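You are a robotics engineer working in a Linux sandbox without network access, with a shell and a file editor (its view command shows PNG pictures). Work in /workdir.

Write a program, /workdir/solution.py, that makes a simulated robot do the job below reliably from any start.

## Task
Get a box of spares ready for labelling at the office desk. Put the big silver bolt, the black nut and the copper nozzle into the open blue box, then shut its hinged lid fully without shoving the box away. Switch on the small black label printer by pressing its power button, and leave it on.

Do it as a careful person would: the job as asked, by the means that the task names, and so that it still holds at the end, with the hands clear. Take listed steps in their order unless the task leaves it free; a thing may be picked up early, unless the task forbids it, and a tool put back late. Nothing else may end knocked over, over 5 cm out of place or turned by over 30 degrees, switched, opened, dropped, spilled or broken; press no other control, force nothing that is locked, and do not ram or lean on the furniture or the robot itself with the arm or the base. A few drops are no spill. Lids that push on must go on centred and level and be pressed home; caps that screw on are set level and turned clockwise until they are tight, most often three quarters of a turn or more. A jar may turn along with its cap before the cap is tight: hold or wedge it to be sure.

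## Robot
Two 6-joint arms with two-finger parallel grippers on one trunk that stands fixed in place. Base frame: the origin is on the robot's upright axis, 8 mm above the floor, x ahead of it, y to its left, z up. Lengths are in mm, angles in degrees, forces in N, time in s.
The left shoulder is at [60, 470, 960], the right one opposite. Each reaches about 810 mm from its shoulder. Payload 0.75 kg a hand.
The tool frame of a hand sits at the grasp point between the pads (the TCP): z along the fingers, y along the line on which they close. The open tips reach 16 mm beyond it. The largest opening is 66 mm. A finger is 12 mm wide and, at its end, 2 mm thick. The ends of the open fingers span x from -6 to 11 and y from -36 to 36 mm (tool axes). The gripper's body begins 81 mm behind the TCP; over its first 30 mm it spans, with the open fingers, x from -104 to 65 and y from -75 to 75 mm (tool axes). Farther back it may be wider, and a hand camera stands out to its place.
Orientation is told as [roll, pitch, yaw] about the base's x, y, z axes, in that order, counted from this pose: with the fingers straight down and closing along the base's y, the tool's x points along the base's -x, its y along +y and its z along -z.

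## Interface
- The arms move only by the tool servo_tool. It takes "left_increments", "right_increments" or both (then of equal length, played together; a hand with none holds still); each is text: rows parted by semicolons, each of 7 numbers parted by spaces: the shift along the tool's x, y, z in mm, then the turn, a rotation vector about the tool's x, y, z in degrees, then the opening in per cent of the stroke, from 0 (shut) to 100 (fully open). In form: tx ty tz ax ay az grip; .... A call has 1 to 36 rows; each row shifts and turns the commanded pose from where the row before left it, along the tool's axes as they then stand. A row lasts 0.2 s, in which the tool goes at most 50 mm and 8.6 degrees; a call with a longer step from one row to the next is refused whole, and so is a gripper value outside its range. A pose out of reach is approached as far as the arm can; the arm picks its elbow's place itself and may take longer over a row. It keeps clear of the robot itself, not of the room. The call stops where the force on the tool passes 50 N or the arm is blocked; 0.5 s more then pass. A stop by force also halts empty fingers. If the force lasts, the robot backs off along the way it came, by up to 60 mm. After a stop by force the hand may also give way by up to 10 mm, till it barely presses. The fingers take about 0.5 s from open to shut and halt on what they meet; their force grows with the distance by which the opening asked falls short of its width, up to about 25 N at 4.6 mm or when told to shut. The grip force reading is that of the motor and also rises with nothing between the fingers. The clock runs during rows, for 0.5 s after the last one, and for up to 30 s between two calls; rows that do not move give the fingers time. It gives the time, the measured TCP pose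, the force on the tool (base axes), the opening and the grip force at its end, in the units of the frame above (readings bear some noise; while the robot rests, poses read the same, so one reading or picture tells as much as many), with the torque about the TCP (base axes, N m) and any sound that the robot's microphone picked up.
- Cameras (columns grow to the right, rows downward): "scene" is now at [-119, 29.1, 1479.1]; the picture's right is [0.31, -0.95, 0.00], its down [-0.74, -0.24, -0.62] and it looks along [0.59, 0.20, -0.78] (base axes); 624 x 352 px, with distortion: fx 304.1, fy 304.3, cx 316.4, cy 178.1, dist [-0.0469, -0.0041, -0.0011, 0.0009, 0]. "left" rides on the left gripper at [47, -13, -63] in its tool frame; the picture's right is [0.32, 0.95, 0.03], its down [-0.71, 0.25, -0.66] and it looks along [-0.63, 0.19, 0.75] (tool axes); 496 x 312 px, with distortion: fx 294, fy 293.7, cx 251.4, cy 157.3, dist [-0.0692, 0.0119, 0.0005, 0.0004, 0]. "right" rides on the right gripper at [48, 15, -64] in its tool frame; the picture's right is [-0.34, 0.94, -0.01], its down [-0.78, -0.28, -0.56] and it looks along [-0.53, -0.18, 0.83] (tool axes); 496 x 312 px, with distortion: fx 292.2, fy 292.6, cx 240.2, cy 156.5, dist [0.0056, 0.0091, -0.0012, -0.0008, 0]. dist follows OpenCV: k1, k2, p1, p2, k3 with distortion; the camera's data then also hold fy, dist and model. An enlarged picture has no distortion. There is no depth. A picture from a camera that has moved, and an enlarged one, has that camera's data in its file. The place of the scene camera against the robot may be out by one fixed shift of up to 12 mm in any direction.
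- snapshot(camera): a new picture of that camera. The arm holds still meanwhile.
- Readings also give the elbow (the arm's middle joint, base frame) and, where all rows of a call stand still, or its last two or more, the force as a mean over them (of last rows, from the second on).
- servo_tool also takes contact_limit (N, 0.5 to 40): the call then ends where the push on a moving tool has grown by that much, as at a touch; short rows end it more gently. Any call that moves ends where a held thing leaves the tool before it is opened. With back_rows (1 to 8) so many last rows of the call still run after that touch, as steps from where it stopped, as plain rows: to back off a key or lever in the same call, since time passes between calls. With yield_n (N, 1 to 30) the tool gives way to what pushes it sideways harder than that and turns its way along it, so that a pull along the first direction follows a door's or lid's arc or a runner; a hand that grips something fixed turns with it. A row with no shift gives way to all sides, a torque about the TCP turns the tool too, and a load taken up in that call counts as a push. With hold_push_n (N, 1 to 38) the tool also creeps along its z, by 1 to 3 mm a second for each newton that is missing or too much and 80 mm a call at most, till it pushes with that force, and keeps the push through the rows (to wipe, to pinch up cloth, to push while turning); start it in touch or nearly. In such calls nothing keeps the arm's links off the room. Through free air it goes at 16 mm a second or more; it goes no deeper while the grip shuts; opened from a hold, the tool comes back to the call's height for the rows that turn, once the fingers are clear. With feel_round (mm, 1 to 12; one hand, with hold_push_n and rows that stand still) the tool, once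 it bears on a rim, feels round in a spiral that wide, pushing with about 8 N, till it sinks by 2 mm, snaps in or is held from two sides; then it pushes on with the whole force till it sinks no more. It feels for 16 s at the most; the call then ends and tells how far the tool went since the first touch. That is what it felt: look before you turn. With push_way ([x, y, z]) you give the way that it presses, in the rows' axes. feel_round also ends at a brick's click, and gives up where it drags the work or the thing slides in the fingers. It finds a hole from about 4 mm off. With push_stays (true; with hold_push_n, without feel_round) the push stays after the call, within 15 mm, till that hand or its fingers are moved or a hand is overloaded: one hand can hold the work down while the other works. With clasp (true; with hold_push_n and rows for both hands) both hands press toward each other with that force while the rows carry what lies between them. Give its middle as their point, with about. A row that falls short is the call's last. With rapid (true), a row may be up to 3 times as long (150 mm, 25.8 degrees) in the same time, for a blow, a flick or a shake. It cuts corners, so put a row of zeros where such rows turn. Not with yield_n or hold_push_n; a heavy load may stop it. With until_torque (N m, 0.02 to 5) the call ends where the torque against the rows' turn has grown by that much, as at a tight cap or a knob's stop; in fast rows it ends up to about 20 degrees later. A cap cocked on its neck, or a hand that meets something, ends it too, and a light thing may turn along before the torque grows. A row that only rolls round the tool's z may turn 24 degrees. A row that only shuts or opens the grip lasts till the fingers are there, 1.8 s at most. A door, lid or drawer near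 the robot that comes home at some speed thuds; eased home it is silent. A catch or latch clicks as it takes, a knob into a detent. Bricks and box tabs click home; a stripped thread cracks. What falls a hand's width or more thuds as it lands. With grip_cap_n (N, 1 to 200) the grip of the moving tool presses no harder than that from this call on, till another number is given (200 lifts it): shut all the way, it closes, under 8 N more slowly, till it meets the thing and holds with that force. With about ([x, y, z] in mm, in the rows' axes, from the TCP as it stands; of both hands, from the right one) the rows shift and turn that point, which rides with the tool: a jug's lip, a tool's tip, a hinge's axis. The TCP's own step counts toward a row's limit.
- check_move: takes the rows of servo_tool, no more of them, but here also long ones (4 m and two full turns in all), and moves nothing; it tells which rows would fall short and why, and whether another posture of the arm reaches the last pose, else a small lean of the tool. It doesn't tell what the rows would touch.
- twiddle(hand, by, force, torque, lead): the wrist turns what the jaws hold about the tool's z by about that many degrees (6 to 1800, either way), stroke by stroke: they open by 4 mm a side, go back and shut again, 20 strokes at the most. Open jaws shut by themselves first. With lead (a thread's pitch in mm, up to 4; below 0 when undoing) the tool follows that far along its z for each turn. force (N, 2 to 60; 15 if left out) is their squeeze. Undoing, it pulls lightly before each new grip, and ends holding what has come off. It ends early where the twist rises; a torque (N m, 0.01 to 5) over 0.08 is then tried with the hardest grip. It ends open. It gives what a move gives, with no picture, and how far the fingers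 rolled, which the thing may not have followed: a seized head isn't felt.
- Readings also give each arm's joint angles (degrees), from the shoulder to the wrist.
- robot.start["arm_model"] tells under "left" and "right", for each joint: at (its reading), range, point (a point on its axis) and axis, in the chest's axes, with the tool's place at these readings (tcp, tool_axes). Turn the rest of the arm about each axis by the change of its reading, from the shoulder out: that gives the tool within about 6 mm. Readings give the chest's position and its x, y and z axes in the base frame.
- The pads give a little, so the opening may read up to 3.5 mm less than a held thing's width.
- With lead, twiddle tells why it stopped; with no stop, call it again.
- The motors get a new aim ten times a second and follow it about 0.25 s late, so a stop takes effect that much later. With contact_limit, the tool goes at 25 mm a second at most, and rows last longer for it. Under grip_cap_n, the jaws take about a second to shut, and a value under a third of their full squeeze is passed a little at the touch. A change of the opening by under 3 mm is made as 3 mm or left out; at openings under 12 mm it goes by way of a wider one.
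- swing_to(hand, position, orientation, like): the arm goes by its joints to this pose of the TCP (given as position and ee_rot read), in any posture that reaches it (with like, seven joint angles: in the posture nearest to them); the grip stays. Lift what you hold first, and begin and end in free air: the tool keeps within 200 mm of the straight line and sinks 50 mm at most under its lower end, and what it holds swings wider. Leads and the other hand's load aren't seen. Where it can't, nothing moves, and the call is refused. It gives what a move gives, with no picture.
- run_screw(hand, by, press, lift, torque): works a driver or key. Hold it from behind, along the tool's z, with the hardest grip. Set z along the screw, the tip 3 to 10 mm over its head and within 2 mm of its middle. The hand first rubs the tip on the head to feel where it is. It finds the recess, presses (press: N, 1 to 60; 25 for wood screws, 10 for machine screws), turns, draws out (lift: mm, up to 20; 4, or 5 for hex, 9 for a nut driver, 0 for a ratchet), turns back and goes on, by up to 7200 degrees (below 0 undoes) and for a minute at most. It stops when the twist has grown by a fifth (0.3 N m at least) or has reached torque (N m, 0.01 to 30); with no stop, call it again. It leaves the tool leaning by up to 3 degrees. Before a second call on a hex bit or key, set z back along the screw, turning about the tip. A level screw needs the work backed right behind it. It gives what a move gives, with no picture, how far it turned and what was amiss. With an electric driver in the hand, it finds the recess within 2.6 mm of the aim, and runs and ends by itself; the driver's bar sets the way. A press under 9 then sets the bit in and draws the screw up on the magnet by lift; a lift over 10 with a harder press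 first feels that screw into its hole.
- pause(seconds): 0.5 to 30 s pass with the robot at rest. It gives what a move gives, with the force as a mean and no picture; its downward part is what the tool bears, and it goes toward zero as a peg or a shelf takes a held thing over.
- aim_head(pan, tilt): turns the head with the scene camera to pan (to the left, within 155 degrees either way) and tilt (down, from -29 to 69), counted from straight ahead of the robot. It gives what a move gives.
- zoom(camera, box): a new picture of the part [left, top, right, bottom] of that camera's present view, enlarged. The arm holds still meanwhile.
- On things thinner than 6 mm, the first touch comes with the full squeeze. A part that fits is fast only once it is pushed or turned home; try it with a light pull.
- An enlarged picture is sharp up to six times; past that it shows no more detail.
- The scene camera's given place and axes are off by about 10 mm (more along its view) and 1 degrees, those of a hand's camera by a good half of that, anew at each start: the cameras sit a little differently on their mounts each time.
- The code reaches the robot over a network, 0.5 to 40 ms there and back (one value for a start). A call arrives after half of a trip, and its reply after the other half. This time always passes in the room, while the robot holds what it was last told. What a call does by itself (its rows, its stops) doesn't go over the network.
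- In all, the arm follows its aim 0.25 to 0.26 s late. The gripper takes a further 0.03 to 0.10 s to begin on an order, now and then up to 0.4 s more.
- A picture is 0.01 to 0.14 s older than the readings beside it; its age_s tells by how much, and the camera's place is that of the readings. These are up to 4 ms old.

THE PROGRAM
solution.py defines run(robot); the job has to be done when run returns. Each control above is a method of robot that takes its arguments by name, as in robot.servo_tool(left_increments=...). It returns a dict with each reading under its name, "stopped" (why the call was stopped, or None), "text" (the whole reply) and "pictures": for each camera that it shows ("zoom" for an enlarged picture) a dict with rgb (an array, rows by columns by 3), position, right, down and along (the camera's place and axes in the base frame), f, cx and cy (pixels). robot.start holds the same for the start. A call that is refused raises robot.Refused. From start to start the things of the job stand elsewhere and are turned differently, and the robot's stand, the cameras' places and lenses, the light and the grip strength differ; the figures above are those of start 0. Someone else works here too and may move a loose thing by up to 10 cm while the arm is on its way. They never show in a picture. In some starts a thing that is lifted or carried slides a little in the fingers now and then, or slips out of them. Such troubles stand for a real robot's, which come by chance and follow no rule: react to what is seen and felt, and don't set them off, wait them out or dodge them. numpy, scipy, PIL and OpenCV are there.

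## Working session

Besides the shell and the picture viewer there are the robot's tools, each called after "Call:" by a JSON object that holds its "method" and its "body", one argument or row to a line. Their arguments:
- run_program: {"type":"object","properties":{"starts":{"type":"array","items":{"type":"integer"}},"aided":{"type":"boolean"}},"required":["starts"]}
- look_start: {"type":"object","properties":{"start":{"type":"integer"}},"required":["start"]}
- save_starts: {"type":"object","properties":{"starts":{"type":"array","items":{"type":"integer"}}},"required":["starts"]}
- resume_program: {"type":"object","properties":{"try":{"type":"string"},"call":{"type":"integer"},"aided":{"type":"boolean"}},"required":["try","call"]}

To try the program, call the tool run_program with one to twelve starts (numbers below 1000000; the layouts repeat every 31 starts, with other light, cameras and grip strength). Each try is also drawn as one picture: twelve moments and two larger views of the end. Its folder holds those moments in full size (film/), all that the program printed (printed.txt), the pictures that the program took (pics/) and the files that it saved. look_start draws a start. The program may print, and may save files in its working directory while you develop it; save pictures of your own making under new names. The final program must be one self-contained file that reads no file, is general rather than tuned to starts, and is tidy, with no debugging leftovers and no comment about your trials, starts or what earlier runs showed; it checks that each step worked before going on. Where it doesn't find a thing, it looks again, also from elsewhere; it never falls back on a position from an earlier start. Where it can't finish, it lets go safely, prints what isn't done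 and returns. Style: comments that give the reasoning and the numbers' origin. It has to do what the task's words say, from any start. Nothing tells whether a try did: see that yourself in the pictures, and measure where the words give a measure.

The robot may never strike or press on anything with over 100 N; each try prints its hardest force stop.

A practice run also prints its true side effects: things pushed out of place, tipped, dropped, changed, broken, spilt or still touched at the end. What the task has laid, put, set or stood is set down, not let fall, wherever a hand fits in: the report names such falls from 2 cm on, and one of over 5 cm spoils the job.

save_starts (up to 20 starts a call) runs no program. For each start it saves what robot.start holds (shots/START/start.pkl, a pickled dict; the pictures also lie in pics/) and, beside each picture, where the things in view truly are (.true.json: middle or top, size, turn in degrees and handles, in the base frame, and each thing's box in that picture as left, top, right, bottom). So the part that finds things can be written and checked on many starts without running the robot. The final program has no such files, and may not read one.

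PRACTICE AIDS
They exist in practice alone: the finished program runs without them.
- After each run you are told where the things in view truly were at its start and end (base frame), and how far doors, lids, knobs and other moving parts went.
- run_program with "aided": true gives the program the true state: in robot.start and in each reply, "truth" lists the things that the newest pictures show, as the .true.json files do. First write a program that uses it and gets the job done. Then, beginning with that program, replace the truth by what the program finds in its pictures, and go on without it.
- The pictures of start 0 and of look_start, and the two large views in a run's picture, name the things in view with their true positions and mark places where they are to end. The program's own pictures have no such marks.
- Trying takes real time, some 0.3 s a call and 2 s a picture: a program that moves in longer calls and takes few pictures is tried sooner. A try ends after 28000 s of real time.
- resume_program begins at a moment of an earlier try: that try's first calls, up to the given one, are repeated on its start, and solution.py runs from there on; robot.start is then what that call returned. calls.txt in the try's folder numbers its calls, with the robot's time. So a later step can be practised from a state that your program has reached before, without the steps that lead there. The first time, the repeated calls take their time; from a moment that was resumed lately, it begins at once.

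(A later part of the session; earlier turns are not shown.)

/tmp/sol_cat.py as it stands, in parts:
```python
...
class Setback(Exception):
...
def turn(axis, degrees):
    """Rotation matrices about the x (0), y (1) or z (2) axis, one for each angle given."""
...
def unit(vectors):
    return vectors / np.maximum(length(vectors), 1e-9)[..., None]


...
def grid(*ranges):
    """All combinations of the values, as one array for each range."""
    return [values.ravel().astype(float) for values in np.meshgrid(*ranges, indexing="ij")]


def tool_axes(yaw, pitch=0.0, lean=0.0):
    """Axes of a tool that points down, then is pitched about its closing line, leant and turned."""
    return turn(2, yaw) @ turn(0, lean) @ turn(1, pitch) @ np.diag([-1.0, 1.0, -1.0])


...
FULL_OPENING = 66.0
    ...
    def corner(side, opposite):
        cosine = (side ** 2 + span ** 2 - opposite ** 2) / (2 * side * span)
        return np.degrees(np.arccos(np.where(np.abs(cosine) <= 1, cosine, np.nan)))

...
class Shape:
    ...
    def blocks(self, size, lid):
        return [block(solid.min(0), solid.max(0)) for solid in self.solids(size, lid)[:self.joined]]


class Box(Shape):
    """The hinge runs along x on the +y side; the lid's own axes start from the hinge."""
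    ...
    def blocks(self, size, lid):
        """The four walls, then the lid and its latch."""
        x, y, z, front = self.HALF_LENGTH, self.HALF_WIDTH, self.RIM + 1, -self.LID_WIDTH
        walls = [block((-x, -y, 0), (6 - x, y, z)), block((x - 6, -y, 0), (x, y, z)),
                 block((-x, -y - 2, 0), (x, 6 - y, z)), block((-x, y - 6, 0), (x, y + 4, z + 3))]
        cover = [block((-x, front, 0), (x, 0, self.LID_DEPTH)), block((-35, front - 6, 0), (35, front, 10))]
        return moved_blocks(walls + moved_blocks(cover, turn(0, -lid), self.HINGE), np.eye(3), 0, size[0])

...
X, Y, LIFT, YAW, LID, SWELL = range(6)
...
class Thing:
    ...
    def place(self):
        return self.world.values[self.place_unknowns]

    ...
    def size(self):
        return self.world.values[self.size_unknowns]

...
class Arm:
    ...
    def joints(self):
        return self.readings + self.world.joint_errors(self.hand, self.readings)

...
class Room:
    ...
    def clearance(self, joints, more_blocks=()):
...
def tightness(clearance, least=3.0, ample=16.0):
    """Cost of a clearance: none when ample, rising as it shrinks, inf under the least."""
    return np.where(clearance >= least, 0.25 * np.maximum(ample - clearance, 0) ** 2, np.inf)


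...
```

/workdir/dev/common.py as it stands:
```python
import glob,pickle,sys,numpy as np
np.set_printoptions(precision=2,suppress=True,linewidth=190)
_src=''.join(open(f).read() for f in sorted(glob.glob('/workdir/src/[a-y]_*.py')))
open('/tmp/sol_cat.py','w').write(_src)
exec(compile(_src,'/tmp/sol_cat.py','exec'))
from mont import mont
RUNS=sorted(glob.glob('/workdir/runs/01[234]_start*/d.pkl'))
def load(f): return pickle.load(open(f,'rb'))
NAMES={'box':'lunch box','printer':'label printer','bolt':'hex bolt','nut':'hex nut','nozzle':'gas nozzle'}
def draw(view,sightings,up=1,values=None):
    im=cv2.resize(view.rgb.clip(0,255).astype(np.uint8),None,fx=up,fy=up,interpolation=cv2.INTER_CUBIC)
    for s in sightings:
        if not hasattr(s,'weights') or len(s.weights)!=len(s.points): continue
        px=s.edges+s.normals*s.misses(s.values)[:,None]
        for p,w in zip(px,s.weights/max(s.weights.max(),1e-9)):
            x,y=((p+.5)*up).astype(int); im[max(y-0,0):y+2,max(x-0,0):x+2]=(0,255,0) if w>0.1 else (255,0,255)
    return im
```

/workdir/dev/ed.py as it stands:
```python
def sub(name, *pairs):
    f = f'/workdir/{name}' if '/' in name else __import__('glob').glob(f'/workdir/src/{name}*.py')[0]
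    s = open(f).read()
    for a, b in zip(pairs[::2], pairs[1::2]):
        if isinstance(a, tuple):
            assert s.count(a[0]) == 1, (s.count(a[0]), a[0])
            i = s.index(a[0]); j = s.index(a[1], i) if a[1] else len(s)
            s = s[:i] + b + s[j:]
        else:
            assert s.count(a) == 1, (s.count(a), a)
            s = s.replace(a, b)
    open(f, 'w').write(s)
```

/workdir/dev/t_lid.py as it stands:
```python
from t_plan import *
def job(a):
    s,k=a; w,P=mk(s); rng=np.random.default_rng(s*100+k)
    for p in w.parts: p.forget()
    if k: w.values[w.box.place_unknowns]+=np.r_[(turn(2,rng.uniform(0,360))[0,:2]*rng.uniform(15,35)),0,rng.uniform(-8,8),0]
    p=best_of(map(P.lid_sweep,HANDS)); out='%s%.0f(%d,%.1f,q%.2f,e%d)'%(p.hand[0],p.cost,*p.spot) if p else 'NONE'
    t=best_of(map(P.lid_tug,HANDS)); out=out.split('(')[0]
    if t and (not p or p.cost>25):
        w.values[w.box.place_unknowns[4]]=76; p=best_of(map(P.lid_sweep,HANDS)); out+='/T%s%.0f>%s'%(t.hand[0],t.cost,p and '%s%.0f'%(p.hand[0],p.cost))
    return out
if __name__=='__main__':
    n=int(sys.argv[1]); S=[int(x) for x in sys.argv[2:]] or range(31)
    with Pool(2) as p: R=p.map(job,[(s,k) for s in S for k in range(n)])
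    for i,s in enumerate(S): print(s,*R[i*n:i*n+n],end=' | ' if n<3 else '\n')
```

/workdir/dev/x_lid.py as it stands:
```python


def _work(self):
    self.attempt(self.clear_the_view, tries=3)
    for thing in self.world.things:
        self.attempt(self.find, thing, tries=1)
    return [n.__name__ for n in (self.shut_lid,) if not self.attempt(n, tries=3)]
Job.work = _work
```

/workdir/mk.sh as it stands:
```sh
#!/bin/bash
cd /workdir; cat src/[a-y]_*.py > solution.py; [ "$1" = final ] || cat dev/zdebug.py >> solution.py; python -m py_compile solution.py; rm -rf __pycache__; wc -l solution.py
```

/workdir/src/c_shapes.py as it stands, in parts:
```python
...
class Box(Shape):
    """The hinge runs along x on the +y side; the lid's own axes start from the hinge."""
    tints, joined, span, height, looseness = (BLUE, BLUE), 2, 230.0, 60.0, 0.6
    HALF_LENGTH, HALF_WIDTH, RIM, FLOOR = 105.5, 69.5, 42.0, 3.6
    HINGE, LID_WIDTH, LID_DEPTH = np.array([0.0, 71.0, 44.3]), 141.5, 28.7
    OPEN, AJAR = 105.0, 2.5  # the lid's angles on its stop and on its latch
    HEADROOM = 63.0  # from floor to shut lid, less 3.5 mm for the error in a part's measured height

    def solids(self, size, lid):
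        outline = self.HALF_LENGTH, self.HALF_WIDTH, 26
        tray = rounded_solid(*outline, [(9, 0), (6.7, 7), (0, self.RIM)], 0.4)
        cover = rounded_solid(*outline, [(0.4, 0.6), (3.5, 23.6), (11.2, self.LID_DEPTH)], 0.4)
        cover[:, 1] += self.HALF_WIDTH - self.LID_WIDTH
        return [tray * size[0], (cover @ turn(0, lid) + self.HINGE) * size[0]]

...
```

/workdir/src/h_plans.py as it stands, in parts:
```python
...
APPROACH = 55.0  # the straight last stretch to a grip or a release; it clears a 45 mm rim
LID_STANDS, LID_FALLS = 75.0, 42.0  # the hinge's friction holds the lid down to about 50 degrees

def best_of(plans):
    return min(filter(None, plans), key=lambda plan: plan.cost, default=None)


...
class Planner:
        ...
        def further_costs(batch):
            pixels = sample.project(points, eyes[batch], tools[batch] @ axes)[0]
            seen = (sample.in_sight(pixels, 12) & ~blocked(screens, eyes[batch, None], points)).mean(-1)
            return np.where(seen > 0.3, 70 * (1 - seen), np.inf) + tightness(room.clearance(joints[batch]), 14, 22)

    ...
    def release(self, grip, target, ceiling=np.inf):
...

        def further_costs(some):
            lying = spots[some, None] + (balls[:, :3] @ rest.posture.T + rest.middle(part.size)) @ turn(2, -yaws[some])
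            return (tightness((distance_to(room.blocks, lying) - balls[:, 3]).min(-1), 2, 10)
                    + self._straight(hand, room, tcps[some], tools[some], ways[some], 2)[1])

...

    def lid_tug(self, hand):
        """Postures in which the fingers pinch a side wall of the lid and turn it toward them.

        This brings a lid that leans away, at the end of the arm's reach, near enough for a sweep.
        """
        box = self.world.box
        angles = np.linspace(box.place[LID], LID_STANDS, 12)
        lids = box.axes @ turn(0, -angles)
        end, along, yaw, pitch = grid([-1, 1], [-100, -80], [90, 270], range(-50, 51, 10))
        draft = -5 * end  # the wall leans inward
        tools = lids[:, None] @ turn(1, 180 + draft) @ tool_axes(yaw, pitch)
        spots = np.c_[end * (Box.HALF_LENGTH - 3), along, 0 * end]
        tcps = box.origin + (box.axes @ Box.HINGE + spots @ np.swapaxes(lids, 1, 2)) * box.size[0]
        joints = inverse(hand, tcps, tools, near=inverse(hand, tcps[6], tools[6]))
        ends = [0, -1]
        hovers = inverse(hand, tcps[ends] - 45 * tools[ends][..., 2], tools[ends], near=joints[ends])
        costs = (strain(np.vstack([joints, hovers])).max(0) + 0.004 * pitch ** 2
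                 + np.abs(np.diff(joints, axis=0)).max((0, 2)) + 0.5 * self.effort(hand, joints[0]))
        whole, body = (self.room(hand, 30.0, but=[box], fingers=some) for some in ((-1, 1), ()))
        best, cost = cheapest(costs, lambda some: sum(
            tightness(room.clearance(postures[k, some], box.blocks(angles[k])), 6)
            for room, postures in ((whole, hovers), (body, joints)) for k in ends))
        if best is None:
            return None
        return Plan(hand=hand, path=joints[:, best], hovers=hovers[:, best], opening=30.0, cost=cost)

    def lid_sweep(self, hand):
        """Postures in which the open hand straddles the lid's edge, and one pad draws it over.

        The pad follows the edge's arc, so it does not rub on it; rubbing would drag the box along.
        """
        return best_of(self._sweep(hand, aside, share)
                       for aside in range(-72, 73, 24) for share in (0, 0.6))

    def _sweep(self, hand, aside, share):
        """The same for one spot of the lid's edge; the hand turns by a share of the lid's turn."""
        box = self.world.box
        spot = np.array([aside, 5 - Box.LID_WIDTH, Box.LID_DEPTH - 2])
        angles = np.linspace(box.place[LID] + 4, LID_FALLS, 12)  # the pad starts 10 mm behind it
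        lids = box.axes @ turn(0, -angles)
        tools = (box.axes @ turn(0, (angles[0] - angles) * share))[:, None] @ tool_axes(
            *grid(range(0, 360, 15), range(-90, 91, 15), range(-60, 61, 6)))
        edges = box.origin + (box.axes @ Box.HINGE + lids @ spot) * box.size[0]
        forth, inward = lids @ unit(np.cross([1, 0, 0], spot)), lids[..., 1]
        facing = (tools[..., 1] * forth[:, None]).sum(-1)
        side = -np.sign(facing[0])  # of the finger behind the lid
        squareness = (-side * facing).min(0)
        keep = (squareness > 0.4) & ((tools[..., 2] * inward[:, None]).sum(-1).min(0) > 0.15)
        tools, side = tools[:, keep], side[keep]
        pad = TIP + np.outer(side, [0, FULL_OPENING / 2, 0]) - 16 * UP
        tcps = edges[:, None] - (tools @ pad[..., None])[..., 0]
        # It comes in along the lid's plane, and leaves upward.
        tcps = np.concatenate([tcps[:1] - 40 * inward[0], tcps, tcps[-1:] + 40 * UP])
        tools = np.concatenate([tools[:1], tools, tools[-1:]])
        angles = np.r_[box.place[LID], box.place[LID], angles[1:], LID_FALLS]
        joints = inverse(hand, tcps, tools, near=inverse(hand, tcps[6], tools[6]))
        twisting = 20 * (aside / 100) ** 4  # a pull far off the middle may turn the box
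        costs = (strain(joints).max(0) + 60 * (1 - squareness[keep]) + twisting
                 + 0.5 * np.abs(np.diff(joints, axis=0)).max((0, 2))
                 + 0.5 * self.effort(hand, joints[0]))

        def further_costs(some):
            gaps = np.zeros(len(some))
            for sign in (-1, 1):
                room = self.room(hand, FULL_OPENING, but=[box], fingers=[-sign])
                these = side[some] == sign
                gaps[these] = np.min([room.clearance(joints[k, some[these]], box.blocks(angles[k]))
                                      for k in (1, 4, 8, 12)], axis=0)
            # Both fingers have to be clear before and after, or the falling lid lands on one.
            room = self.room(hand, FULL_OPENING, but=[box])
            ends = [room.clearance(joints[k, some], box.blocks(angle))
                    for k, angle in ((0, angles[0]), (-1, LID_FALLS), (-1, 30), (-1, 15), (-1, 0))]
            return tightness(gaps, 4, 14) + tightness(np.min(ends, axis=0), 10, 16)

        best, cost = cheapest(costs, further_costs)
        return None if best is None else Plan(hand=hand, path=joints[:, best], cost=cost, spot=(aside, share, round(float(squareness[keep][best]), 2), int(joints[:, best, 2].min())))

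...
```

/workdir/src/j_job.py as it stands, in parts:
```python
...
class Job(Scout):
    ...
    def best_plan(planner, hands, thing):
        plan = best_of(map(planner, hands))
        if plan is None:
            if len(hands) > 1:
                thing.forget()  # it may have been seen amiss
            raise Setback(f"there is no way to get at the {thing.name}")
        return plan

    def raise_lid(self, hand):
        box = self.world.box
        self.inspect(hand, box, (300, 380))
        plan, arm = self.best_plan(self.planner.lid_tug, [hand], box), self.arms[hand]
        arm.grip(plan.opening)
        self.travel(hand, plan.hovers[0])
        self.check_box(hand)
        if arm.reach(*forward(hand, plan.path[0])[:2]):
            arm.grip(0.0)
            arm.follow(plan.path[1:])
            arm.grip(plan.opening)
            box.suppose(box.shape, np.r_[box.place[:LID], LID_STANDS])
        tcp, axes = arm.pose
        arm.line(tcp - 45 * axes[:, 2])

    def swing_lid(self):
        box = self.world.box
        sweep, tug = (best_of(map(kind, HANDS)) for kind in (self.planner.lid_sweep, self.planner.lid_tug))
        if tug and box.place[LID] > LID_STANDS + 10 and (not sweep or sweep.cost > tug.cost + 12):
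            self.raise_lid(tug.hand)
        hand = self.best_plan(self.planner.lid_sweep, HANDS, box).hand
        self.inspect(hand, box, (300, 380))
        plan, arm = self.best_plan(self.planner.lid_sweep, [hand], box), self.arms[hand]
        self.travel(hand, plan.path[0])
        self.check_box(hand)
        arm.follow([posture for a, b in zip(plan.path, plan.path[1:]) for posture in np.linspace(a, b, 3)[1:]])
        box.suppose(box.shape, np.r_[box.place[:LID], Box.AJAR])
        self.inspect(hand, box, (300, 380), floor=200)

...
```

Call:
{"method": "run_program", "body": {
  "starts": [58,89,61,41],
  "aided": true
}}

```text
start 58: the program ran to its end; ended at 150 s after 90 calls; force stops 0; side effects: none; picture: runs/038_start58/film.png
truly, at the start (base frame, mm): hex bolt middle [356.0, 146.0, 755.0], turned 11.0 degrees; lunch box middle [602.0, 148.0, 763.0], turned -85.0 degrees; hex nut middle [363.0, 292.0, 748.0], turned 157.0 degrees; gas nozzle middle [402.0, 85.0, 769.0], turned 112.0 degrees; lunch box lid middle [722.0, 158.0, 858.0], turned to 105.0 degrees (shut 0.0, open 105.0); label printer power button middle [597.0, -190.0, 823.0], slid to -0.0 (shut 0.0, open 2.0); delivery note middle [260.0, 434.0, 741.0], its own corners [[132.0, 439.0, 740.0], [212.0, 315.0, 740.0], [388.0, 429.0, 740.0], [308.0, 553.0, 740.0]], 100% lying open
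truly, at the end (base frame, mm): hex bolt middle [356.0, 146.0, 755.0], turned 11.0 degrees; lunch box middle [637.0, 135.0, 763.0], turned -85.0 degrees; hex nut middle [363.0, 292.0, 748.0], turned 157.0 degrees; gas nozzle middle [402.0, 85.0, 769.0], turned 112.0 degrees; lunch box lid middle [634.0, 135.0, 812.0], turned to -0.0 degrees (shut 0.0, open 105.0); label printer power button middle [597.0, -190.0, 823.0], slid to -0.0 (shut 0.0, open 2.0)
truly, parts that move: lunch box lid turns from 0 (shut) to 105 (open) degrees: 105 at the start, -0 to 105 on the way, -0 at the end; label printer power button slides from 0 (shut) to 2 (open) mm: -0 at the start, -0 to -0 on the way, -0 at the end
The job is done.

start 89: the program ran to its end; ended at 146 s after 88 calls; force stops 0; side effects: none; picture: runs/038_start89/film.png
truly, at the start (base frame, mm): hex bolt middle [356.0, 146.0, 755.0], turned 11.0 degrees; lunch box middle [602.0, 148.0, 763.0], turned -85.0 degrees; hex nut middle [363.0, 292.0, 748.0], turned 157.0 degrees; gas nozzle middle [402.0, 85.0, 769.0], turned 112.0 degrees; lunch box lid middle [722.0, 158.0, 858.0], turned to 105.0 degrees (shut 0.0, open 105.0); label printer power button middle [597.0, -190.0, 823.0], slid to -0.0 (shut 0.0, open 2.0)
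truly, at the end (base frame, mm): hex bolt middle [356.0, 146.0, 755.0], turned 11.0 degrees; lunch box middle [609.0, 139.0, 763.0], turned -79.0 degrees; hex nut middle [363.0, 292.0, 748.0], turned 157.0 degrees; gas nozzle middle [402.0, 85.0, 769.0], turned 112.0 degrees; lunch box lid middle [607.0, 138.0, 812.0], turned to -0.0 degrees (shut 0.0, open 105.0)
truly, parts that move: lunch box lid turns from 0 (shut) to 105 (open) degrees: 105 at the start, -0 to 105 on the way, -0 at the end; label printer power button slides from 0 (shut) to 2 (open) mm: -0 at the start, -0 to -0 on the way, -0 at the end
The job is done.

start 61: the program ran to its end; ended at 221 s after 133 calls; force stops 0; side effects: none; picture: runs/038_start61/film.png
truly, at the start (base frame, mm): hex bolt middle [381.0, 71.0, 756.0], turned 3.0 degrees; lunch box middle [541.0, 179.0, 764.0], turned -116.0 degrees; hex nut middle [313.0, 163.0, 749.0], turned 20.0 degrees; gas nozzle middle [501.0, 3.0, 773.0], turned 4.0 degrees; lunch box lid middle [647.0, 126.0, 857.0], turned to 105.0 degrees (shut 0.0, open 105.0); label printer power button middle [645.0, -207.0, 824.0], slid to -0.0 (shut 0.0, open 2.0); label printer middle [657.0, -114.0, 806.0], turned -29.0 degrees; delivery note middle [213.0, 388.0, 742.0], its own corners [[85.0, 377.0, 741.0], [180.0, 264.0, 741.0], [341.0, 399.0, 741.0], [245.0, 512.0, 741.0]], 100% lying open
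truly, at the end (base frame, mm): hex bolt middle [381.0, 71.0, 756.0], turned 3.0 degrees; lunch box middle [580.0, 175.0, 764.0], turned -138.0 degrees; hex nut middle [313.0, 163.0, 749.0], turned 20.0 degrees; gas nozzle middle [501.0, 3.0, 773.0], turned 4.0 degrees; lunch box lid middle [578.0, 177.0, 812.0], turned to -0.0 degrees (shut 0.0, open 105.0)
truly, parts that move: lunch box lid turns from 0 (shut) to 105 (open) degrees: 105 at the start, -0 to 105 on the way, -0 at the end; label printer power button slides from 0 (shut) to 2 (open) mm: -0 at the start, -0 to -0 on the way, -0 at the end
Setback: there is no way to get at the box
Setback: there is no way to get at the box
The job is done.

start 41: the program ran to its end; ended at 140 s after 89 calls; force stops 0; side effects: none; picture: runs/038_start41/film.png
truly, at the start (base frame, mm): hex bolt middle [423.0, -86.0, 757.0], turned 18.0 degrees; lunch box middle [571.0, -267.0, 764.0], turned -43.0 degrees; hex nut middle [544.0, -27.0, 750.0], turned 160.0 degrees; gas nozzle middle [400.0, -195.0, 773.0], turned 144.0 degrees; lunch box lid middle [651.0, -181.0, 856.0], turned to 105.0 degrees (shut 0.0, open 105.0); label printer power button middle [454.0, -396.0, 825.0], slid to -0.0 (shut 0.0, open 2.0); label printer middle [474.0, -488.0, 807.0], turned 170.0 degrees; delivery note middle [546.0, 142.0, 742.0], its own corners [[454.0, 231.0, 742.0], [431.0, 85.0, 742.0], [638.0, 53.0, 742.0], [661.0, 199.0, 742.0]], 100% lying open
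truly, at the end (base frame, mm): hex bolt middle [423.0, -86.0, 757.0], turned 18.0 degrees; lunch box middle [581.0, -261.0, 764.0], turned -36.0 degrees; hex nut middle [544.0, -27.0, 750.0], turned 160.0 degrees; gas nozzle middle [400.0, -195.0, 773.0], turned 144.0 degrees; lunch box lid middle [580.0, -263.0, 812.0], turned to -0.0 degrees (shut 0.0, open 105.0); label printer power button middle [454.0, -396.0, 825.0], slid to -0.0 (shut 0.0, open 2.0)
truly, parts that move: lunch box lid turns from 0 (shut) to 105 (open) degrees: 105 at the start, -0 to 105 on the way, -0 at the end; label printer power button slides from 0 (shut) to 2 (open) mm: -0 at the start, -0 to -0 on the way, -0 at the end
The job is done.
```

```bash
cd /workdir; for s in 58 89 61 41; do echo == $s; grep -E "raise_lid|grip |sweep \(|TRUTH lunch box|SETB|EVENT" runs/038_start$s/log.txt | cut -c1-120 | grep -v -E "None -?[012]\.[0-9]$" | sed -n '/raise_lid/,$p'; done
```

```text
== 58
 21    19 raise_lid left MB 186
 44    70    TRUTH lunch box [602.0, 148.0, 763.0] -> [612.0, 133.0, 765.0] yaw -80.0 tilt 1 
 44    70    TRUTH lunch box lid [722.0, 158.0, 858.0] -> [732.0, 154.0, 857.0] yaw None tilt None 105.0
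 45    71     grip left 2.7
 45    71    TRUTH lunch box [612.0, 133.0, 765.0] -> [613.0, 135.0, 764.0] yaw -80.0 tilt 0 
 45    71    TRUTH lunch box lid [732.0, 154.0, 857.0] -> [692.0, 150.0, 871.0] yaw None tilt None 75.5
 46    74    TRUTH lunch box lid [692.0, 150.0, 871.0] -> [732.0, 156.0, 858.0] yaw None tilt None 105.0
 48    76     sweep ('left', 12, (-48, 0.6, 0.94, 66))
 53    89     sweep ('left', 75, (-72, 0.6, 0.4, 40))
 59   102    TRUTH lunch box [613.0, 135.0, 763.0] -> [634.0, 136.0, 763.0] yaw -85.0 tilt 0 
 64   114     grip left 0.0
 82   130    EVENT servo_tool None click
== 89
 19    17 raise_lid left MB 186
 49    76    TRUTH lunch box [602.0, 148.0, 763.0] -> [611.0, 139.0, 765.0] yaw -79.0 tilt 1 
 49    76    TRUTH lunch box lid [722.0, 158.0, 858.0] -> [730.0, 162.0, 857.0] yaw None tilt None 105.0
 50    77     grip left 2.7
 50    77    TRUTH lunch box [611.0, 139.0, 765.0] -> [609.0, 140.0, 764.0] yaw -80.0 tilt 0 
 50    77    TRUTH lunch box lid [730.0, 162.0, 857.0] -> [688.0, 155.0, 871.0] yaw None tilt None 76.0
 51    79    TRUTH lunch box lid [688.0, 155.0, 871.0] -> [727.0, 162.0, 858.0] yaw None tilt None 104.9
 52    80    TRUTH lunch box lid [727.0, 162.0, 858.0] -> [727.0, 162.0, 858.0] yaw None tilt None 105.0
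 53    82     sweep ('left', 12, (-48, 0.6, 0.94, 67))
 59    98     sweep ('left', 44, (-72, 0, 0.78, 34))
 69   116     grip left 0.0
 79   126    EVENT servo_tool None click
== 61
 19    16 raise_lid left MB 185
 43    70    TRUTH lunch box [541.0, 179.0, 764.0] -> [553.0, 182.0, 765.0] yaw -122.0 tilt 1 
 43    70    TRUTH lunch box lid [647.0, 126.0, 857.0] -> [654.0, 120.0, 857.0] yaw None tilt None 105.0
 44    71     grip left 2.6
 44    71    TRUTH lunch box [553.0, 182.0, 765.0] -> [554.0, 179.0, 764.0] yaw -124.0 tilt 0 
 44    71    TRUTH lunch box lid [654.0, 120.0, 857.0] -> [621.0, 134.0, 869.0] yaw None tilt None 76.7
 45    74    TRUTH lunch box lid [621.0, 134.0, 869.0] -> [652.0, 114.0, 857.0] yaw None tilt None 105.0
 47    77     sweep ('left', 11, (0, 0, 0.92, 61))
 47    77     sweep ('right', 26, (72, 0, 0.95, 42))
 52    92   SETBACK in swing_lid there is no way to get at the box
 52    92     sweep ('right', 41, (72, 0.6, 0.91, 41))
 52    92 raise_lid left MB 185
 68   110    TRUTH lunch box [554.0, 179.0, 764.0] -> [566.0, 181.0, 765.0] yaw -129.0 tilt 1 
 68   110    TRUTH lunch box lid [652.0, 114.0, 857.0] -> [659.0, 106.0, 856.0] yaw None tilt None 105.0
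 69   111     grip left 2.6
 69   111    TRUTH lunch box [566.0, 181.0, 765.0] -> [567.0, 178.0, 764.0] yaw -131.0 tilt 0 
 69   111    TRUTH lunch box lid [659.0, 106.0, 856.0] -> [627.0, 126.0, 869.0] yaw None tilt None 76.0
 70   114    TRUTH lunch box lid [627.0, 126.0, 869.0] -> [656.0, 101.0, 857.0] yaw None tilt None 105.0
 72   117     sweep ('left', 11, (-24, 0, 0.92, 58))
 72   117     sweep ('right', 25, (72, 0.6, 0.98, 39))
 79   134   SETBACK in swing_lid there is no way to get at the box
 79   134     sweep ('right', 37, (72, 0, 0.81, 32))
 79   134 raise_lid left MB 185
 92   150    TRUTH lunch box [567.0, 178.0, 764.0] -> [579.0, 177.0, 765.0] yaw -136.0 tilt 1 
 92   150    TRUTH lunch box lid [656.0, 101.0, 857.0] -> [661.0, 91.0, 857.0] yaw None tilt None 105.0
 93   151     grip left 2.6
 93   151    TRUTH lunch box [579.0, 177.0, 765.0] -> [579.0, 175.0, 764.0] yaw -138.0 tilt 0 
 93   151    TRUTH lunch box lid [661.0, 91.0, 857.0] -> [633.0, 116.0, 869.0] yaw None tilt None 76.1
 94   154    TRUTH lunch box lid [633.0, 116.0, 869.0] -> [658.0, 87.0, 857.0] yaw None tilt None 105.0
 96   157     sweep ('left', 11, (24, 0, 0.92, 58))
 96   157     sweep ('right', 25, (72, 0.6, 0.94, 41))
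102   172     sweep ('left', 74, (72, 0.6, 0.44, 32))
112   194     grip left 0.0
125   204    EVENT servo_tool None click
== 41
 19    18 raise_lid right MB 185
 47    72    TRUTH lunch box [571.0, -267.0, 764.0] -> [578.0, -264.0, 765.0] yaw -39.0 tilt 1 
 47    72    TRUTH lunch box lid [651.0, -181.0, 856.0] -> [652.0, -172.0, 856.0] yaw None tilt None 105.0
 48    73     grip right 2.7
 48    73    TRUTH lunch box [578.0, -264.0, 765.0] -> [580.0, -262.0, 764.0] yaw -36.0 tilt 0 
 48    73    TRUTH lunch box lid [652.0, -172.0, 856.0] -> [625.0, -198.0, 869.0] yaw None tilt None 75.5
 49    76    TRUTH lunch box lid [625.0, -198.0, 869.0] -> [647.0, -169.0, 858.0] yaw None tilt None 102.8
 50    77    TRUTH lunch box lid [647.0, -169.0, 858.0] -> [648.0, -167.0, 856.0] yaw None tilt None 105.0
 51    79     sweep ('right', 9, (-24, 0.6, 0.99, 66))
 56    91     sweep ('right', 21, (-72, 0.6, 0.92, 53))
 69   116     grip right 0.0
 79   125    EVENT servo_tool None click
```

```bash
cd /workdir/dev; python - <<'EOF'
from ed import sub
sub('h_', ("    def lid_tug(", "        facing = (tools"), '''    def lid_sweep(self, hand):
        """Postures in which the open hand straddles the lid's edge, and one pad draws it over.

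        The pad follows the edge's arc, so it does not rub on it; rubbing would drag the box along.
        A lid that leans away at the end of the arm's reach can only be had by a rounded corner.
        """
        spots = [(aside, 0) for aside in range(-72, 73, 24)]
        spots += [(end * (Box.HALF_LENGTH - Box.CORNER), end * around)
                  for end in (-1, 1) for around in (25, 50, 75)]
        return best_of(self._sweep(hand, *spot, lag) for spot in spots for lag in (0.4, 0.7, 1))

    def _sweep(self, hand, aside, around, lag):
        """The same for one spot; the pad tilts over the edge by a share `lag` of the lid's turn."""
        box, rim = self.world.box, turn(2, around)
        spot = [aside, Box.CORNER - Box.LID_WIDTH, Box.LID_DEPTH - 2] - (Box.CORNER - 5) * rim[:, 1]
        angles = np.linspace(box.place[LID] + 5, LID_FALLS, 12)  # the pad starts 12 mm behind it
        lids = box.axes @ turn(0, -angles)
        carry = lids @ rim @ turn(0, (angles - angles[0]) * lag)
        tools = (carry @ carry[0].T @ box.axes)[:, None] @ tool_axes(
            *grid(range(0, 360, 15), range(-90, 91, 15), range(-60, 61, 6)))
        edges = box.origin + (box.axes @ Box.HINGE + lids @ spot) * box.size[0]
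        forth, inward = lids @ unit(np.cross([1, 0, 0], spot)), lids @ rim[:, 1]
''',
"        twisting = 20 * (aside / 100) ** 4  # a pull far off the middle may turn the box\n",
"""        # A pull far off the middle may turn the box, and a pad askew to the edge pushes aside.
        twisting = 20 * (spot[0] / 100) ** 4 + 60 * (tools[0, :, :, 1] @ carry[0, :, 0]) ** 2
""",
("                gaps[these] = np.min(", "            return tightness(gaps"), '''                # The free finger also keeps out of the way of the falling lid, which would hook on it.
                gaps[these] = np.min([room.clearance(joints[k, some[these]], box.blocks(angle))
                                      for k, angle in moments], axis=0)
            room = self.room(hand, FULL_OPENING, but=[box])
            ends = [room.clearance(joints[k, some], box.blocks(angles[k])) for k in (0, -1)]
''',
"        def further_costs(some):\n            gaps = np.zeros", "        moments = [(k, angles[k]) for k in (1, 4, 8, 12)] + [(12, 30), (12, 15)]\n\n        def further_costs(some):\n            gaps = np.zeros",
"LID_STANDS, LID_FALLS = 75.0, 42.0  # the hinge's friction holds the lid down to about 50 degrees",
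"LID_FALLS = 42.0  # let go above some 50 degrees, the lid swings open again; below, it falls shut")
sub('j_', ("    def raise_lid(", "        hand = self.best_plan(self.planner.lid_sweep"), '''    def swing_lid(self):
        box = self.world.box
''')
sub('c_', "HALF_LENGTH, HALF_WIDTH, RIM, FLOOR = 105.5, 69.5, 42.0, 3.6","HALF_LENGTH, HALF_WIDTH, CORNER, RIM, FLOOR = 105.5, 69.5, 26.0, 42.0, 3.6", "self.HALF_WIDTH, 26","self.HALF_WIDTH, self.CORNER")
sub('dev/t_lid.py', ("    t=best_of(map(P.lid_tug","    return out"), "", "'%s%.0f(%d,%.1f,q%.2f,e%d)'", "'%s%.0f(%d/%d,%.1f,q%.2f,e%d)'")
sub('h_', "spot=(aside, share,", "spot=(aside, around, lag,")
EOF
cd ..; bash mk.sh; cd dev; time python t_lid.py 1; echo; python t_lid.py 8 27 30 10 13
```

```text
2366 solution.py
0 l9(-24/0,0.4,q0.94,e62) | 1 l8(24/0,0.4,q0.97,e65) | 2 l11(-48/0,0.4,q0.97,e68) | 3 l22(72/0,0.4,q0.94,e57) | 4 r8(0/0,0.4,q0.94,e77) | 5 l7(24/0,0.4,q0.97,e64) | 6 l9(-24/0,0.4,q0.94,e71) | 7 l9(-24/0,0.4,q0.97,e61) | 8 l27(79/25,0.4,q0.95,e59) | 9 l8(0/0,0.4,q0.97,e80) | 10 r33(-72/0,0.7,q0.88,e41) | 11 l16(-72/0,0.4,q0.97,e78) | 12 r33(0/0,1.0,q0.71,e45) | 13 r32(-79/-25,0.4,q0.93,e42) | 14 l15(-48/0,0.4,q0.94,e61) | 15 l15(24/0,0.4,q0.91,e58) | 16 l8(24/0,0.4,q0.97,e64) | 17 r19(72/0,0.4,q0.94,e62) | 18 l11(24/0,0.4,q0.90,e59) | 19 l21(72/0,0.4,q0.94,e62) | 20 l12(-48/0,0.4,q0.97,e53) | 21 l19(24/0,0.7,q0.86,e52) | 22 l8(-24/0,0.4,q0.94,e64) | 23 r20(72/0,0.4,q0.94,e56) | 24 l16(-72/0,0.4,q0.97,e58) | 25 l12(-48/0,0.4,q0.97,e81) | 26 l9(24/0,0.4,q0.94,e69) | 27 l43(-79/-50,0.7,q0.86,e60) | 28 l10(-48/0,0.4,q0.97,e81) | 29 r23(79/25,0.4,q0.93,e61) | 30 r26(79/25,0.4,q0.93,e51) | 
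27 l43(-79/-50,0.7,q0.86,e60) l44(-79/-50,0.7,q0.86,e60) l36(-79/-25,0.7,q0.91,e40) l50(-79/-50,0.7,q0.86,e45) l31(-79/-25,0.7,q0.91,e49) l43(-79/-50,0.7,q0.86,e58) l28(-79/-25,0.7,q0.91,e55) l31(-79/-25,0.7,q0.91,e49)
30 r26(79/25,0.4,q0.93,e51) l98(-79/-50,0.7,q0.67,e37) r28(79/25,0.4,q0.95,e53) r32(79/25,0.7,q0.91,e45) r64(79/75,0.7,q0.85,e39) r28(79/25,0.4,q0.95,e53) r33(79/25,0.4,q0.95,e43) r25(79/25,0.4,q0.95,e60)
10 r33(-72/0,0.7,q0.88,e41) r44(-79/-25,0.7,q0.85,e58) r22(-72/0,0.4,q0.94,e56) r29(-72/0,0.7,q0.88,e47) r48(-79/-25,0.7,q0.85,e51) r44(-79/-25,0.7,q0.85,e58) r28(-72/0,0.7,q0.88,e49) r32(-79/-25,0.4,q0.95,e48)
13 r32(-79/-25,0.4,q0.93,e42) l37(-79/-25,1.0,q0.80,e52) l25(-79/-25,0.7,q0.89,e57) l27(-79/-25,0.7,q0.89,e53) r25(-79/-25,0.4,q0.93,e62) l39(-79/-25,1.0,q0.80,e43) r31(-79/-25,0.4,q0.93,e44) l27(-79/-25,0.7,q0.89,e53)
real	0m28.960s
user	0m56.726s
sys	0m0.154s
```

```bash
cd /workdir; cat src/[a-y]_*.py dev/x_lid.py dev/zdebug.py > solution.py; python -m py_compile solution.py; rm -rf __pycache__
```

```text
(no output)
```

Call:
{"method": "run_program", "body": {
  "starts": [58,89,61,44,8],
  "aided": true
}}

```text
start 58: the program ran to its end; ended at 119 s after 75 calls; force stops 0; side effects: none; picture: runs/039_start58/film.png
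truly, at the start (base frame, mm): hex bolt middle [356.0, 146.0, 755.0], turned 11.0 degrees; lunch box middle [602.0, 148.0, 763.0], turned -85.0 degrees; hex nut middle [363.0, 292.0, 748.0], turned 157.0 degrees; gas nozzle middle [402.0, 85.0, 769.0], turned 112.0 degrees; lunch box lid middle [722.0, 158.0, 858.0], turned to 105.0 degrees (shut 0.0, open 105.0); label printer power button middle [597.0, -190.0, 823.0], slid to -0.0 (shut 0.0, open 2.0); delivery note middle [260.0, 434.0, 741.0], its own corners [[132.0, 439.0, 740.0], [212.0, 315.0, 740.0], [388.0, 429.0, 740.0], [308.0, 553.0, 740.0]], 100% lying open
truly, at the end (base frame, mm): hex bolt middle [356.0, 146.0, 755.0], turned 11.0 degrees; lunch box middle [604.0, 147.0, 763.0], turned -85.0 degrees; hex nut middle [363.0, 292.0, 748.0], turned 157.0 degrees; gas nozzle middle [402.0, 85.0, 769.0], turned 112.0 degrees; lunch box lid middle [601.0, 147.0, 812.0], turned to -0.0 degrees (shut 0.0, open 105.0); label printer power button middle [597.0, -190.0, 823.0], slid to -0.0 (shut 0.0, open 2.0)
truly, parts that move: lunch box lid turns from 0 (shut) to 105 (open) degrees: 105 at the start, -0 to 105 on the way, -0 at the end; label printer power button slides from 0 (shut) to 2 (open) mm: -0 at the start, -0 to -0 on the way, -0 at the end
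The job is done.

start 89: the program ran to its end; ended at 198 s after 114 calls; force stops 0; side effects: none; picture: runs/039_start89/film.png
truly, at the start (base frame, mm): hex bolt middle [356.0, 146.0, 755.0], turned 11.0 degrees; lunch box middle [602.0, 148.0, 763.0], turned -85.0 degrees; hex nut middle [363.0, 292.0, 748.0], turned 157.0 degrees; gas nozzle middle [402.0, 85.0, 769.0], turned 112.0 degrees; lunch box lid middle [722.0, 158.0, 858.0], turned to 105.0 degrees (shut 0.0, open 105.0); label printer power button middle [597.0, -190.0, 823.0], slid to -0.0 (shut 0.0, open 2.0)
truly, at the end (base frame, mm): hex bolt middle [356.0, 146.0, 755.0], turned 11.0 degrees; lunch box middle [589.0, 125.0, 763.0], turned -86.0 degrees; hex nut middle [363.0, 292.0, 748.0], turned 157.0 degrees; gas nozzle middle [402.0, 85.0, 769.0], turned 112.0 degrees; lunch box lid middle [709.0, 134.0, 858.0], turned to 105.0 degrees (shut 0.0, open 105.0)
truly, parts that move: lunch box lid turns from 0 (shut) to 105 (open) degrees: 105 at the start, 105 to 105 on the way, 105 at the end; label printer power button slides from 0 (shut) to 2 (open) mm: -0 at the start, -0 to -0 on the way, -0 at the end
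Setback: the box is not where it was
Setback: the box is not where it was
Setback: the box is not where it was
Not done: g.

start 61: the program ran to its end; ended at 158 s after 96 calls; force stops 0; side effects: none; picture: runs/039_start61/film.png
truly, at the start (base frame, mm): hex bolt middle [381.0, 71.0, 756.0], turned 3.0 degrees; lunch box middle [541.0, 179.0, 764.0], turned -116.0 degrees; hex nut middle [313.0, 163.0, 749.0], turned 20.0 degrees; gas nozzle middle [501.0, 3.0, 773.0], turned 4.0 degrees; lunch box lid middle [647.0, 126.0, 857.0], turned to 105.0 degrees (shut 0.0, open 105.0); label printer power button middle [645.0, -207.0, 824.0], slid to -0.0 (shut 0.0, open 2.0); label printer middle [657.0, -114.0, 806.0], turned -29.0 degrees; delivery note middle [213.0, 388.0, 742.0], its own corners [[85.0, 377.0, 741.0], [180.0, 264.0, 741.0], [341.0, 399.0, 741.0], [245.0, 512.0, 741.0]], 100% lying open
truly, at the end (base frame, mm): hex bolt middle [381.0, 71.0, 756.0], turned 3.0 degrees; lunch box middle [541.0, 179.0, 764.0], turned -116.0 degrees; hex nut middle [313.0, 163.0, 749.0], turned 20.0 degrees; gas nozzle middle [501.0, 3.0, 773.0], turned 4.0 degrees; lunch box lid middle [539.0, 180.0, 812.0], turned to -0.0 degrees (shut 0.0, open 105.0)
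truly, parts that move: lunch box lid turns from 0 (shut) to 105 (open) degrees: 105 at the start, -0 to 105 on the way, -0 at the end; label printer power button slides from 0 (shut) to 2 (open) mm: -0 at the start, -0 to -0 on the way, -0 at the end
The job is done.

start 44: the program ran to its end; ended at 161 s after 95 calls; force stops 0; side effects: none; picture: runs/039_start44/film.png
truly, at the start (base frame, mm): hex bolt middle [411.0, 21.0, 772.0], turned 0.0 degrees; lunch box middle [612.0, 186.0, 778.0], turned 48.0 degrees; hex nut middle [301.0, 180.0, 764.0], turned 51.0 degrees; gas nozzle middle [535.0, -42.0, 786.0], turned 81.0 degrees; lunch box lid middle [525.0, 264.0, 871.0], turned to 105.0 degrees (shut 0.0, open 105.0); label printer power button middle [666.0, -179.0, 839.0], slid to -0.0 (shut 0.0, open 2.0); delivery note middle [248.0, 394.0, 756.0], its own corners [[120.0, 395.0, 756.0], [204.0, 274.0, 756.0], [376.0, 393.0, 756.0], [292.0, 515.0, 756.0]], 100% lying open
truly, at the end (base frame, mm): hex bolt middle [411.0, 21.0, 772.0], turned 0.0 degrees; lunch box middle [609.0, 187.0, 778.0], turned 46.0 degrees; hex nut middle [301.0, 180.0, 764.0], turned 51.0 degrees; gas nozzle middle [535.0, -42.0, 786.0], turned 81.0 degrees; lunch box lid middle [611.0, 185.0, 826.0], turned to -0.0 degrees (shut 0.0, open 105.0)
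truly, parts that move: lunch box lid turns from 0 (shut) to 105 (open) degrees: 105 at the start, -0 to 105 on the way, -0 at the end; label printer power button slides from 0 (shut) to 2 (open) mm: -0 at the start, -0 to -0 on the way, -0 at the end
The job is done.

start 8: the program ran to its end; ended at 129 s after 86 calls; force stops 0; side effects: none; picture: runs/039_start8/film.png
truly, at the start (base frame, mm): hex bolt middle [523.0, 539.0, 776.0], turned 14.0 degrees; lunch box middle [621.0, 679.0, 780.0], turned -106.0 degrees; hex nut middle [390.0, 666.0, 767.0], turned 149.0 degrees; gas nozzle middle [597.0, 483.0, 791.0], turned 83.0 degrees; lunch box lid middle [723.0, 649.0, 864.0], turned to 105.0 degrees (shut 0.0, open 105.0); label printer power button middle [640.0, 310.0, 842.0], slid to -0.0 (shut 0.0, open 2.0)
truly, at the end (base frame, mm): hex bolt middle [523.0, 539.0, 776.0], turned 14.0 degrees; lunch box middle [622.0, 679.0, 780.0], turned -106.0 degrees; hex nut middle [390.0, 666.0, 767.0], turned 149.0 degrees; gas nozzle middle [597.0, 483.0, 791.0], turned 83.0 degrees; lunch box lid middle [619.0, 680.0, 823.0], turned to -0.0 degrees (shut 0.0, open 105.0); label printer power button middle [640.0, 310.0, 842.0], slid to -0.0 (shut 0.0, open 2.0); delivery note middle [307.0, 910.0, 760.0], its own corners [[179.0, 919.0, 759.0], [255.0, 793.0, 759.0], [435.0, 901.0, 759.0], [359.0, 1028.0, 759.0]], 100% lying open
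truly, parts that move: lunch box lid turns from 0 (shut) to 105 (open) degrees: 105 at the start, -0 to 105 on the way, -0 at the end; label printer power button slides from 0 (shut) to 2 (open) mm: -0 at the start, -0 to -0 on the way, -0 at the end
Setback: the box seemed out of place
The job is done.
```

```bash
cd /workdir; for s in 58 89 61 44 8; do echo == $s; grep -E "sweep \(|TRUTH lunch box \[|SETB|EVENT" runs/039_start$s/log.txt | cut -c1-120; done
```

```text
== 58
 21    19     sweep ('left', 50, (-79.5, -50, 0.7, 0.86, 48))
 36    58     sweep ('left', 46, (-79.5, -50, 0.7, 0.86, 53))
 65   101    EVENT servo_tool None click
== 89
 19    17     sweep ('left', 45, (-79.5, -50, 0.7, 0.86, 57))
 43    64     sweep ('left', 44, (-79.5, -50, 0.7, 0.86, 55))
 50    74    TRUTH lunch box [602.0, 148.0, 763.0] -> [599.0, 141.0, 763.0] yaw -85.0 tilt 0 
 61    96   SETBACK in inspect the box is not where it was
 63    96     sweep ('left', 44, (-79.5, -50, 0.7, 0.86, 55))
 67   107     sweep ('left', 44, (-79.5, -50, 0.7, 0.86, 56))
 75   120    TRUTH lunch box [599.0, 141.0, 763.0] -> [594.0, 133.0, 763.0] yaw -86.0 tilt 0 
 83   140   SETBACK in inspect the box is not where it was
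 85   140     sweep ('left', 44, (-79.5, -50, 0.7, 0.86, 56))
 91   152     sweep ('left', 43, (-79.5, -50, 0.7, 0.86, 57))
 99   167    TRUTH lunch box [594.0, 133.0, 763.0] -> [589.0, 125.0, 763.0] yaw -86.0 tilt 0 
109   188   SETBACK in inspect the box is not where it was
== 61
 19    16     sweep ('left', 102, (-79.5, -50, 1, 0.55, 40))
 19    16     sweep ('right', 28, (79.5, 25, 0.7, 0.91, 56))
 41    65     sweep ('right', 26, (79.5, 25, 0.4, 0.95, 54))
 87   141    EVENT servo_tool None click
== 44
 21    20     sweep ('left', 37, (-79.5, -25, 1, 0.8, 49))
 21    20     sweep ('right', 30, (-79.5, -25, 0.4, 0.93, 46))
 39    69     sweep ('right', 31, (-79.5, -25, 0.4, 0.93, 42))
 46    80    TRUTH lunch box [612.0, 186.0, 778.0] -> [609.0, 187.0, 778.0] yaw 46.0 tilt 0 
 84   142    EVENT servo_tool None click
== 8
 25    32     sweep ('left', 27, (79.5, 25, 0.4, 0.95, 60))
 39    60     sweep ('left', 26, (79.5, 25, 0.4, 0.95, 60))
 51    79   SETBACK in swing_lid the box seemed out of place
 51    79     sweep ('left', 26, (79.5, 25, 0.4, 0.95, 60))
 55    84     sweep ('left', 26, (79.5, 25, 0.4, 0.95, 60))
 77   115    EVENT servo_tool None click
```

```bash
cd /workdir; awk '$1>=40 && $1<=52' runs/039_start89/log.txt | cut -c1-160 | grep -v -E "[-+?] (bolt|nut|printer|nozzle)"; grep -E "\+ box" runs/039_start58/log.txt | sed -n 4,6p | cut -c1-160; grep misfit runs/039_start8/log.txt; python dev/st.py 039_start89 45 52 left; python dev/st.py 039_start58 38 46 left;  python dev/show.py 3 039_start89:44..50 039_start58:37..44 039_start8:42..47 >/dev/null
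```

```text
 43    64     + box  L v0.92 m0.93 w0.90 d0.40 c0.84 g0.72 z0.4 [608 137 741 274] lid 105.0/105.2 s1.073 tied err [  6.1 -10.8   0.8]
 43    64     sweep ('left', 44, (-79.5, -50, 0.7, 0.86, 55))
 45    71       first [-1.   0.5  3.2]
 50    74     misfit left 0.000
 50    74     misfit scene 0.000
 50    74    TRUTH lunch box [602.0, 148.0, 763.0] -> [599.0, 141.0, 763.0] yaw -85.0 tilt 0 
 50    74    TRUTH lunch box lid [722.0, 158.0, 858.0] -> [719.0, 151.0, 858.0] yaw None tilt None 105.0
 51    79 inspect left box  MB 185
 33    55     + box  L v0.87 m0.95 w0.91 d0.40 c0.83 g0.78 z0.6 [607 136 738 274] lid 105.3/105.3 s1.076 tied err [  5.1 -11.7  -2. ]
 36    58     + box  L v0.86 m0.94 w0.90 d0.40 c0.80 g0.81 z0.6 [608 136 738 274] lid 105.5/105.4 s1.077 tied err [  6.4 -11.8  -2.2]
 47    86     + box  L v1.00 m0.98 w0.94 d0.40 c0.86 g1.00 z0.9 [608 137 738 274] lid 3.4/3.4 s1.077 tied err [  5.9 -11.2  -2.3]
 46    72     misfit left 0.085
 46    72     misfit scene 0.013
 62    94     misfit left 0.090
 62    94     misfit scene 0.013
 71   110     misfit left 0.000
 71   110     misfit scene 0.014
45 servo 71.3 26 [-27. -73. 161.  88.  -9.  89.] q [  3.9  59.   54.7 -75.1 -51.7  79.2] p [740.5, 272.1, 930.8] F [-27.0, 1.6, 5.7] w 66.0 
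46 servo 72.1 1 [-29.  -9.  -2.   0.  -2.   2.] q [  3.9  59.   54.7 -75.1 -51.7  79.1] p [740.5, 272.4, 930.7] F [2.3, -0.4, -8.3] w 66.0 
47 servo 72.8 1 [-2. -1. -1. -0. -0. -0.] q [  3.9  58.2  54.8 -75.  -51.7  79. ] p [740.4, 272.2, 938.9] F [25.5, -3.7, -7.7] w 66.0 
48 servo 73.5 1 [37.  9. -0. -1.  2. -3.] q [  3.6  58.1  55.9 -74.2 -51.8  78.1] p [739.4, 275.4, 934.7] F [2.4, -2.2, 4.1] w 66.0 
51 servo 79.4 26 [  -8. -176.  -37.   40.    1.   35.] q [  3.   47.5  78.6 -92.6 -84.6  36.6] p [562.5, 244.6, 923.8] F [20.4, -1.9, -8.4] w 66.0 
52 swing 80.1 1 [0. 0. 0. 0. 0. 0.] q [  3.   47.5  78.6 -92.7 -84.7  36.8] p [562.1, 244.8, 923.5] F [-0.3, 0.6, -2.6] w 66.0 
38 servo 68.2 36 [-181.  -44.  137.   63.  -50.   37.] q [ 10.7  50.1  66.6 -47.1 -35.9  72.7] p [748.4, 252.8, 971.1] F [-19.5, 2.6, 4.2] w 65.9 
39 servo 71.3 12 [ 37.  22. -16.  15.  11.  15.] q [  4.1  59.5  53.8 -75.4 -51.5  79.7] p [741.6, 269.5, 929.0] F [-21.7, 0.5, 5.1] w 65.9 
40 servo 72.0 1 [-2. -0. -0.  0. -0. -0.] q [  4.   59.7  53.1 -76.1 -51.8  80.9] p [741.9, 269.3, 930.8] F [-27.8, 0.2, 4.6] w 65.9 
43 servo 77.8 26 [  -0. -176.  -38.   40.    2.   35.] q [  3.3  49.3  75.1 -93.7 -84.8  38.2] p [569.5, 242.0, 920.7] F [20.2, -2.1, -7.6] w 65.9 
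44 swing 78.6 1 [0. 0. 0. 0. 0. 0.] q [  3.3  49.2  75.1 -94.  -84.7  38.2] p [568.9, 242.0, 919.8] F [2.3, 0.9, -3.1] w 65.9 
45 servo 85.7 33 [  90.  336.  -43. -134.   36. -133.] q [ 23.9  28.8  67.7  22.4  63.3 102.2] p [549.1, 179.0, 985.7] F [-0.4, 0.8, -9.3] w 65.9 
46 servo 86.4 1 [-13.   9.  27.  -3.  -1.  -1.] q [ 24.   29.   67.8  22.7  63.2 102.7] p [548.6, 177.2, 984.0] F [4.6, -0.5, 6.6] w 65.9 
```

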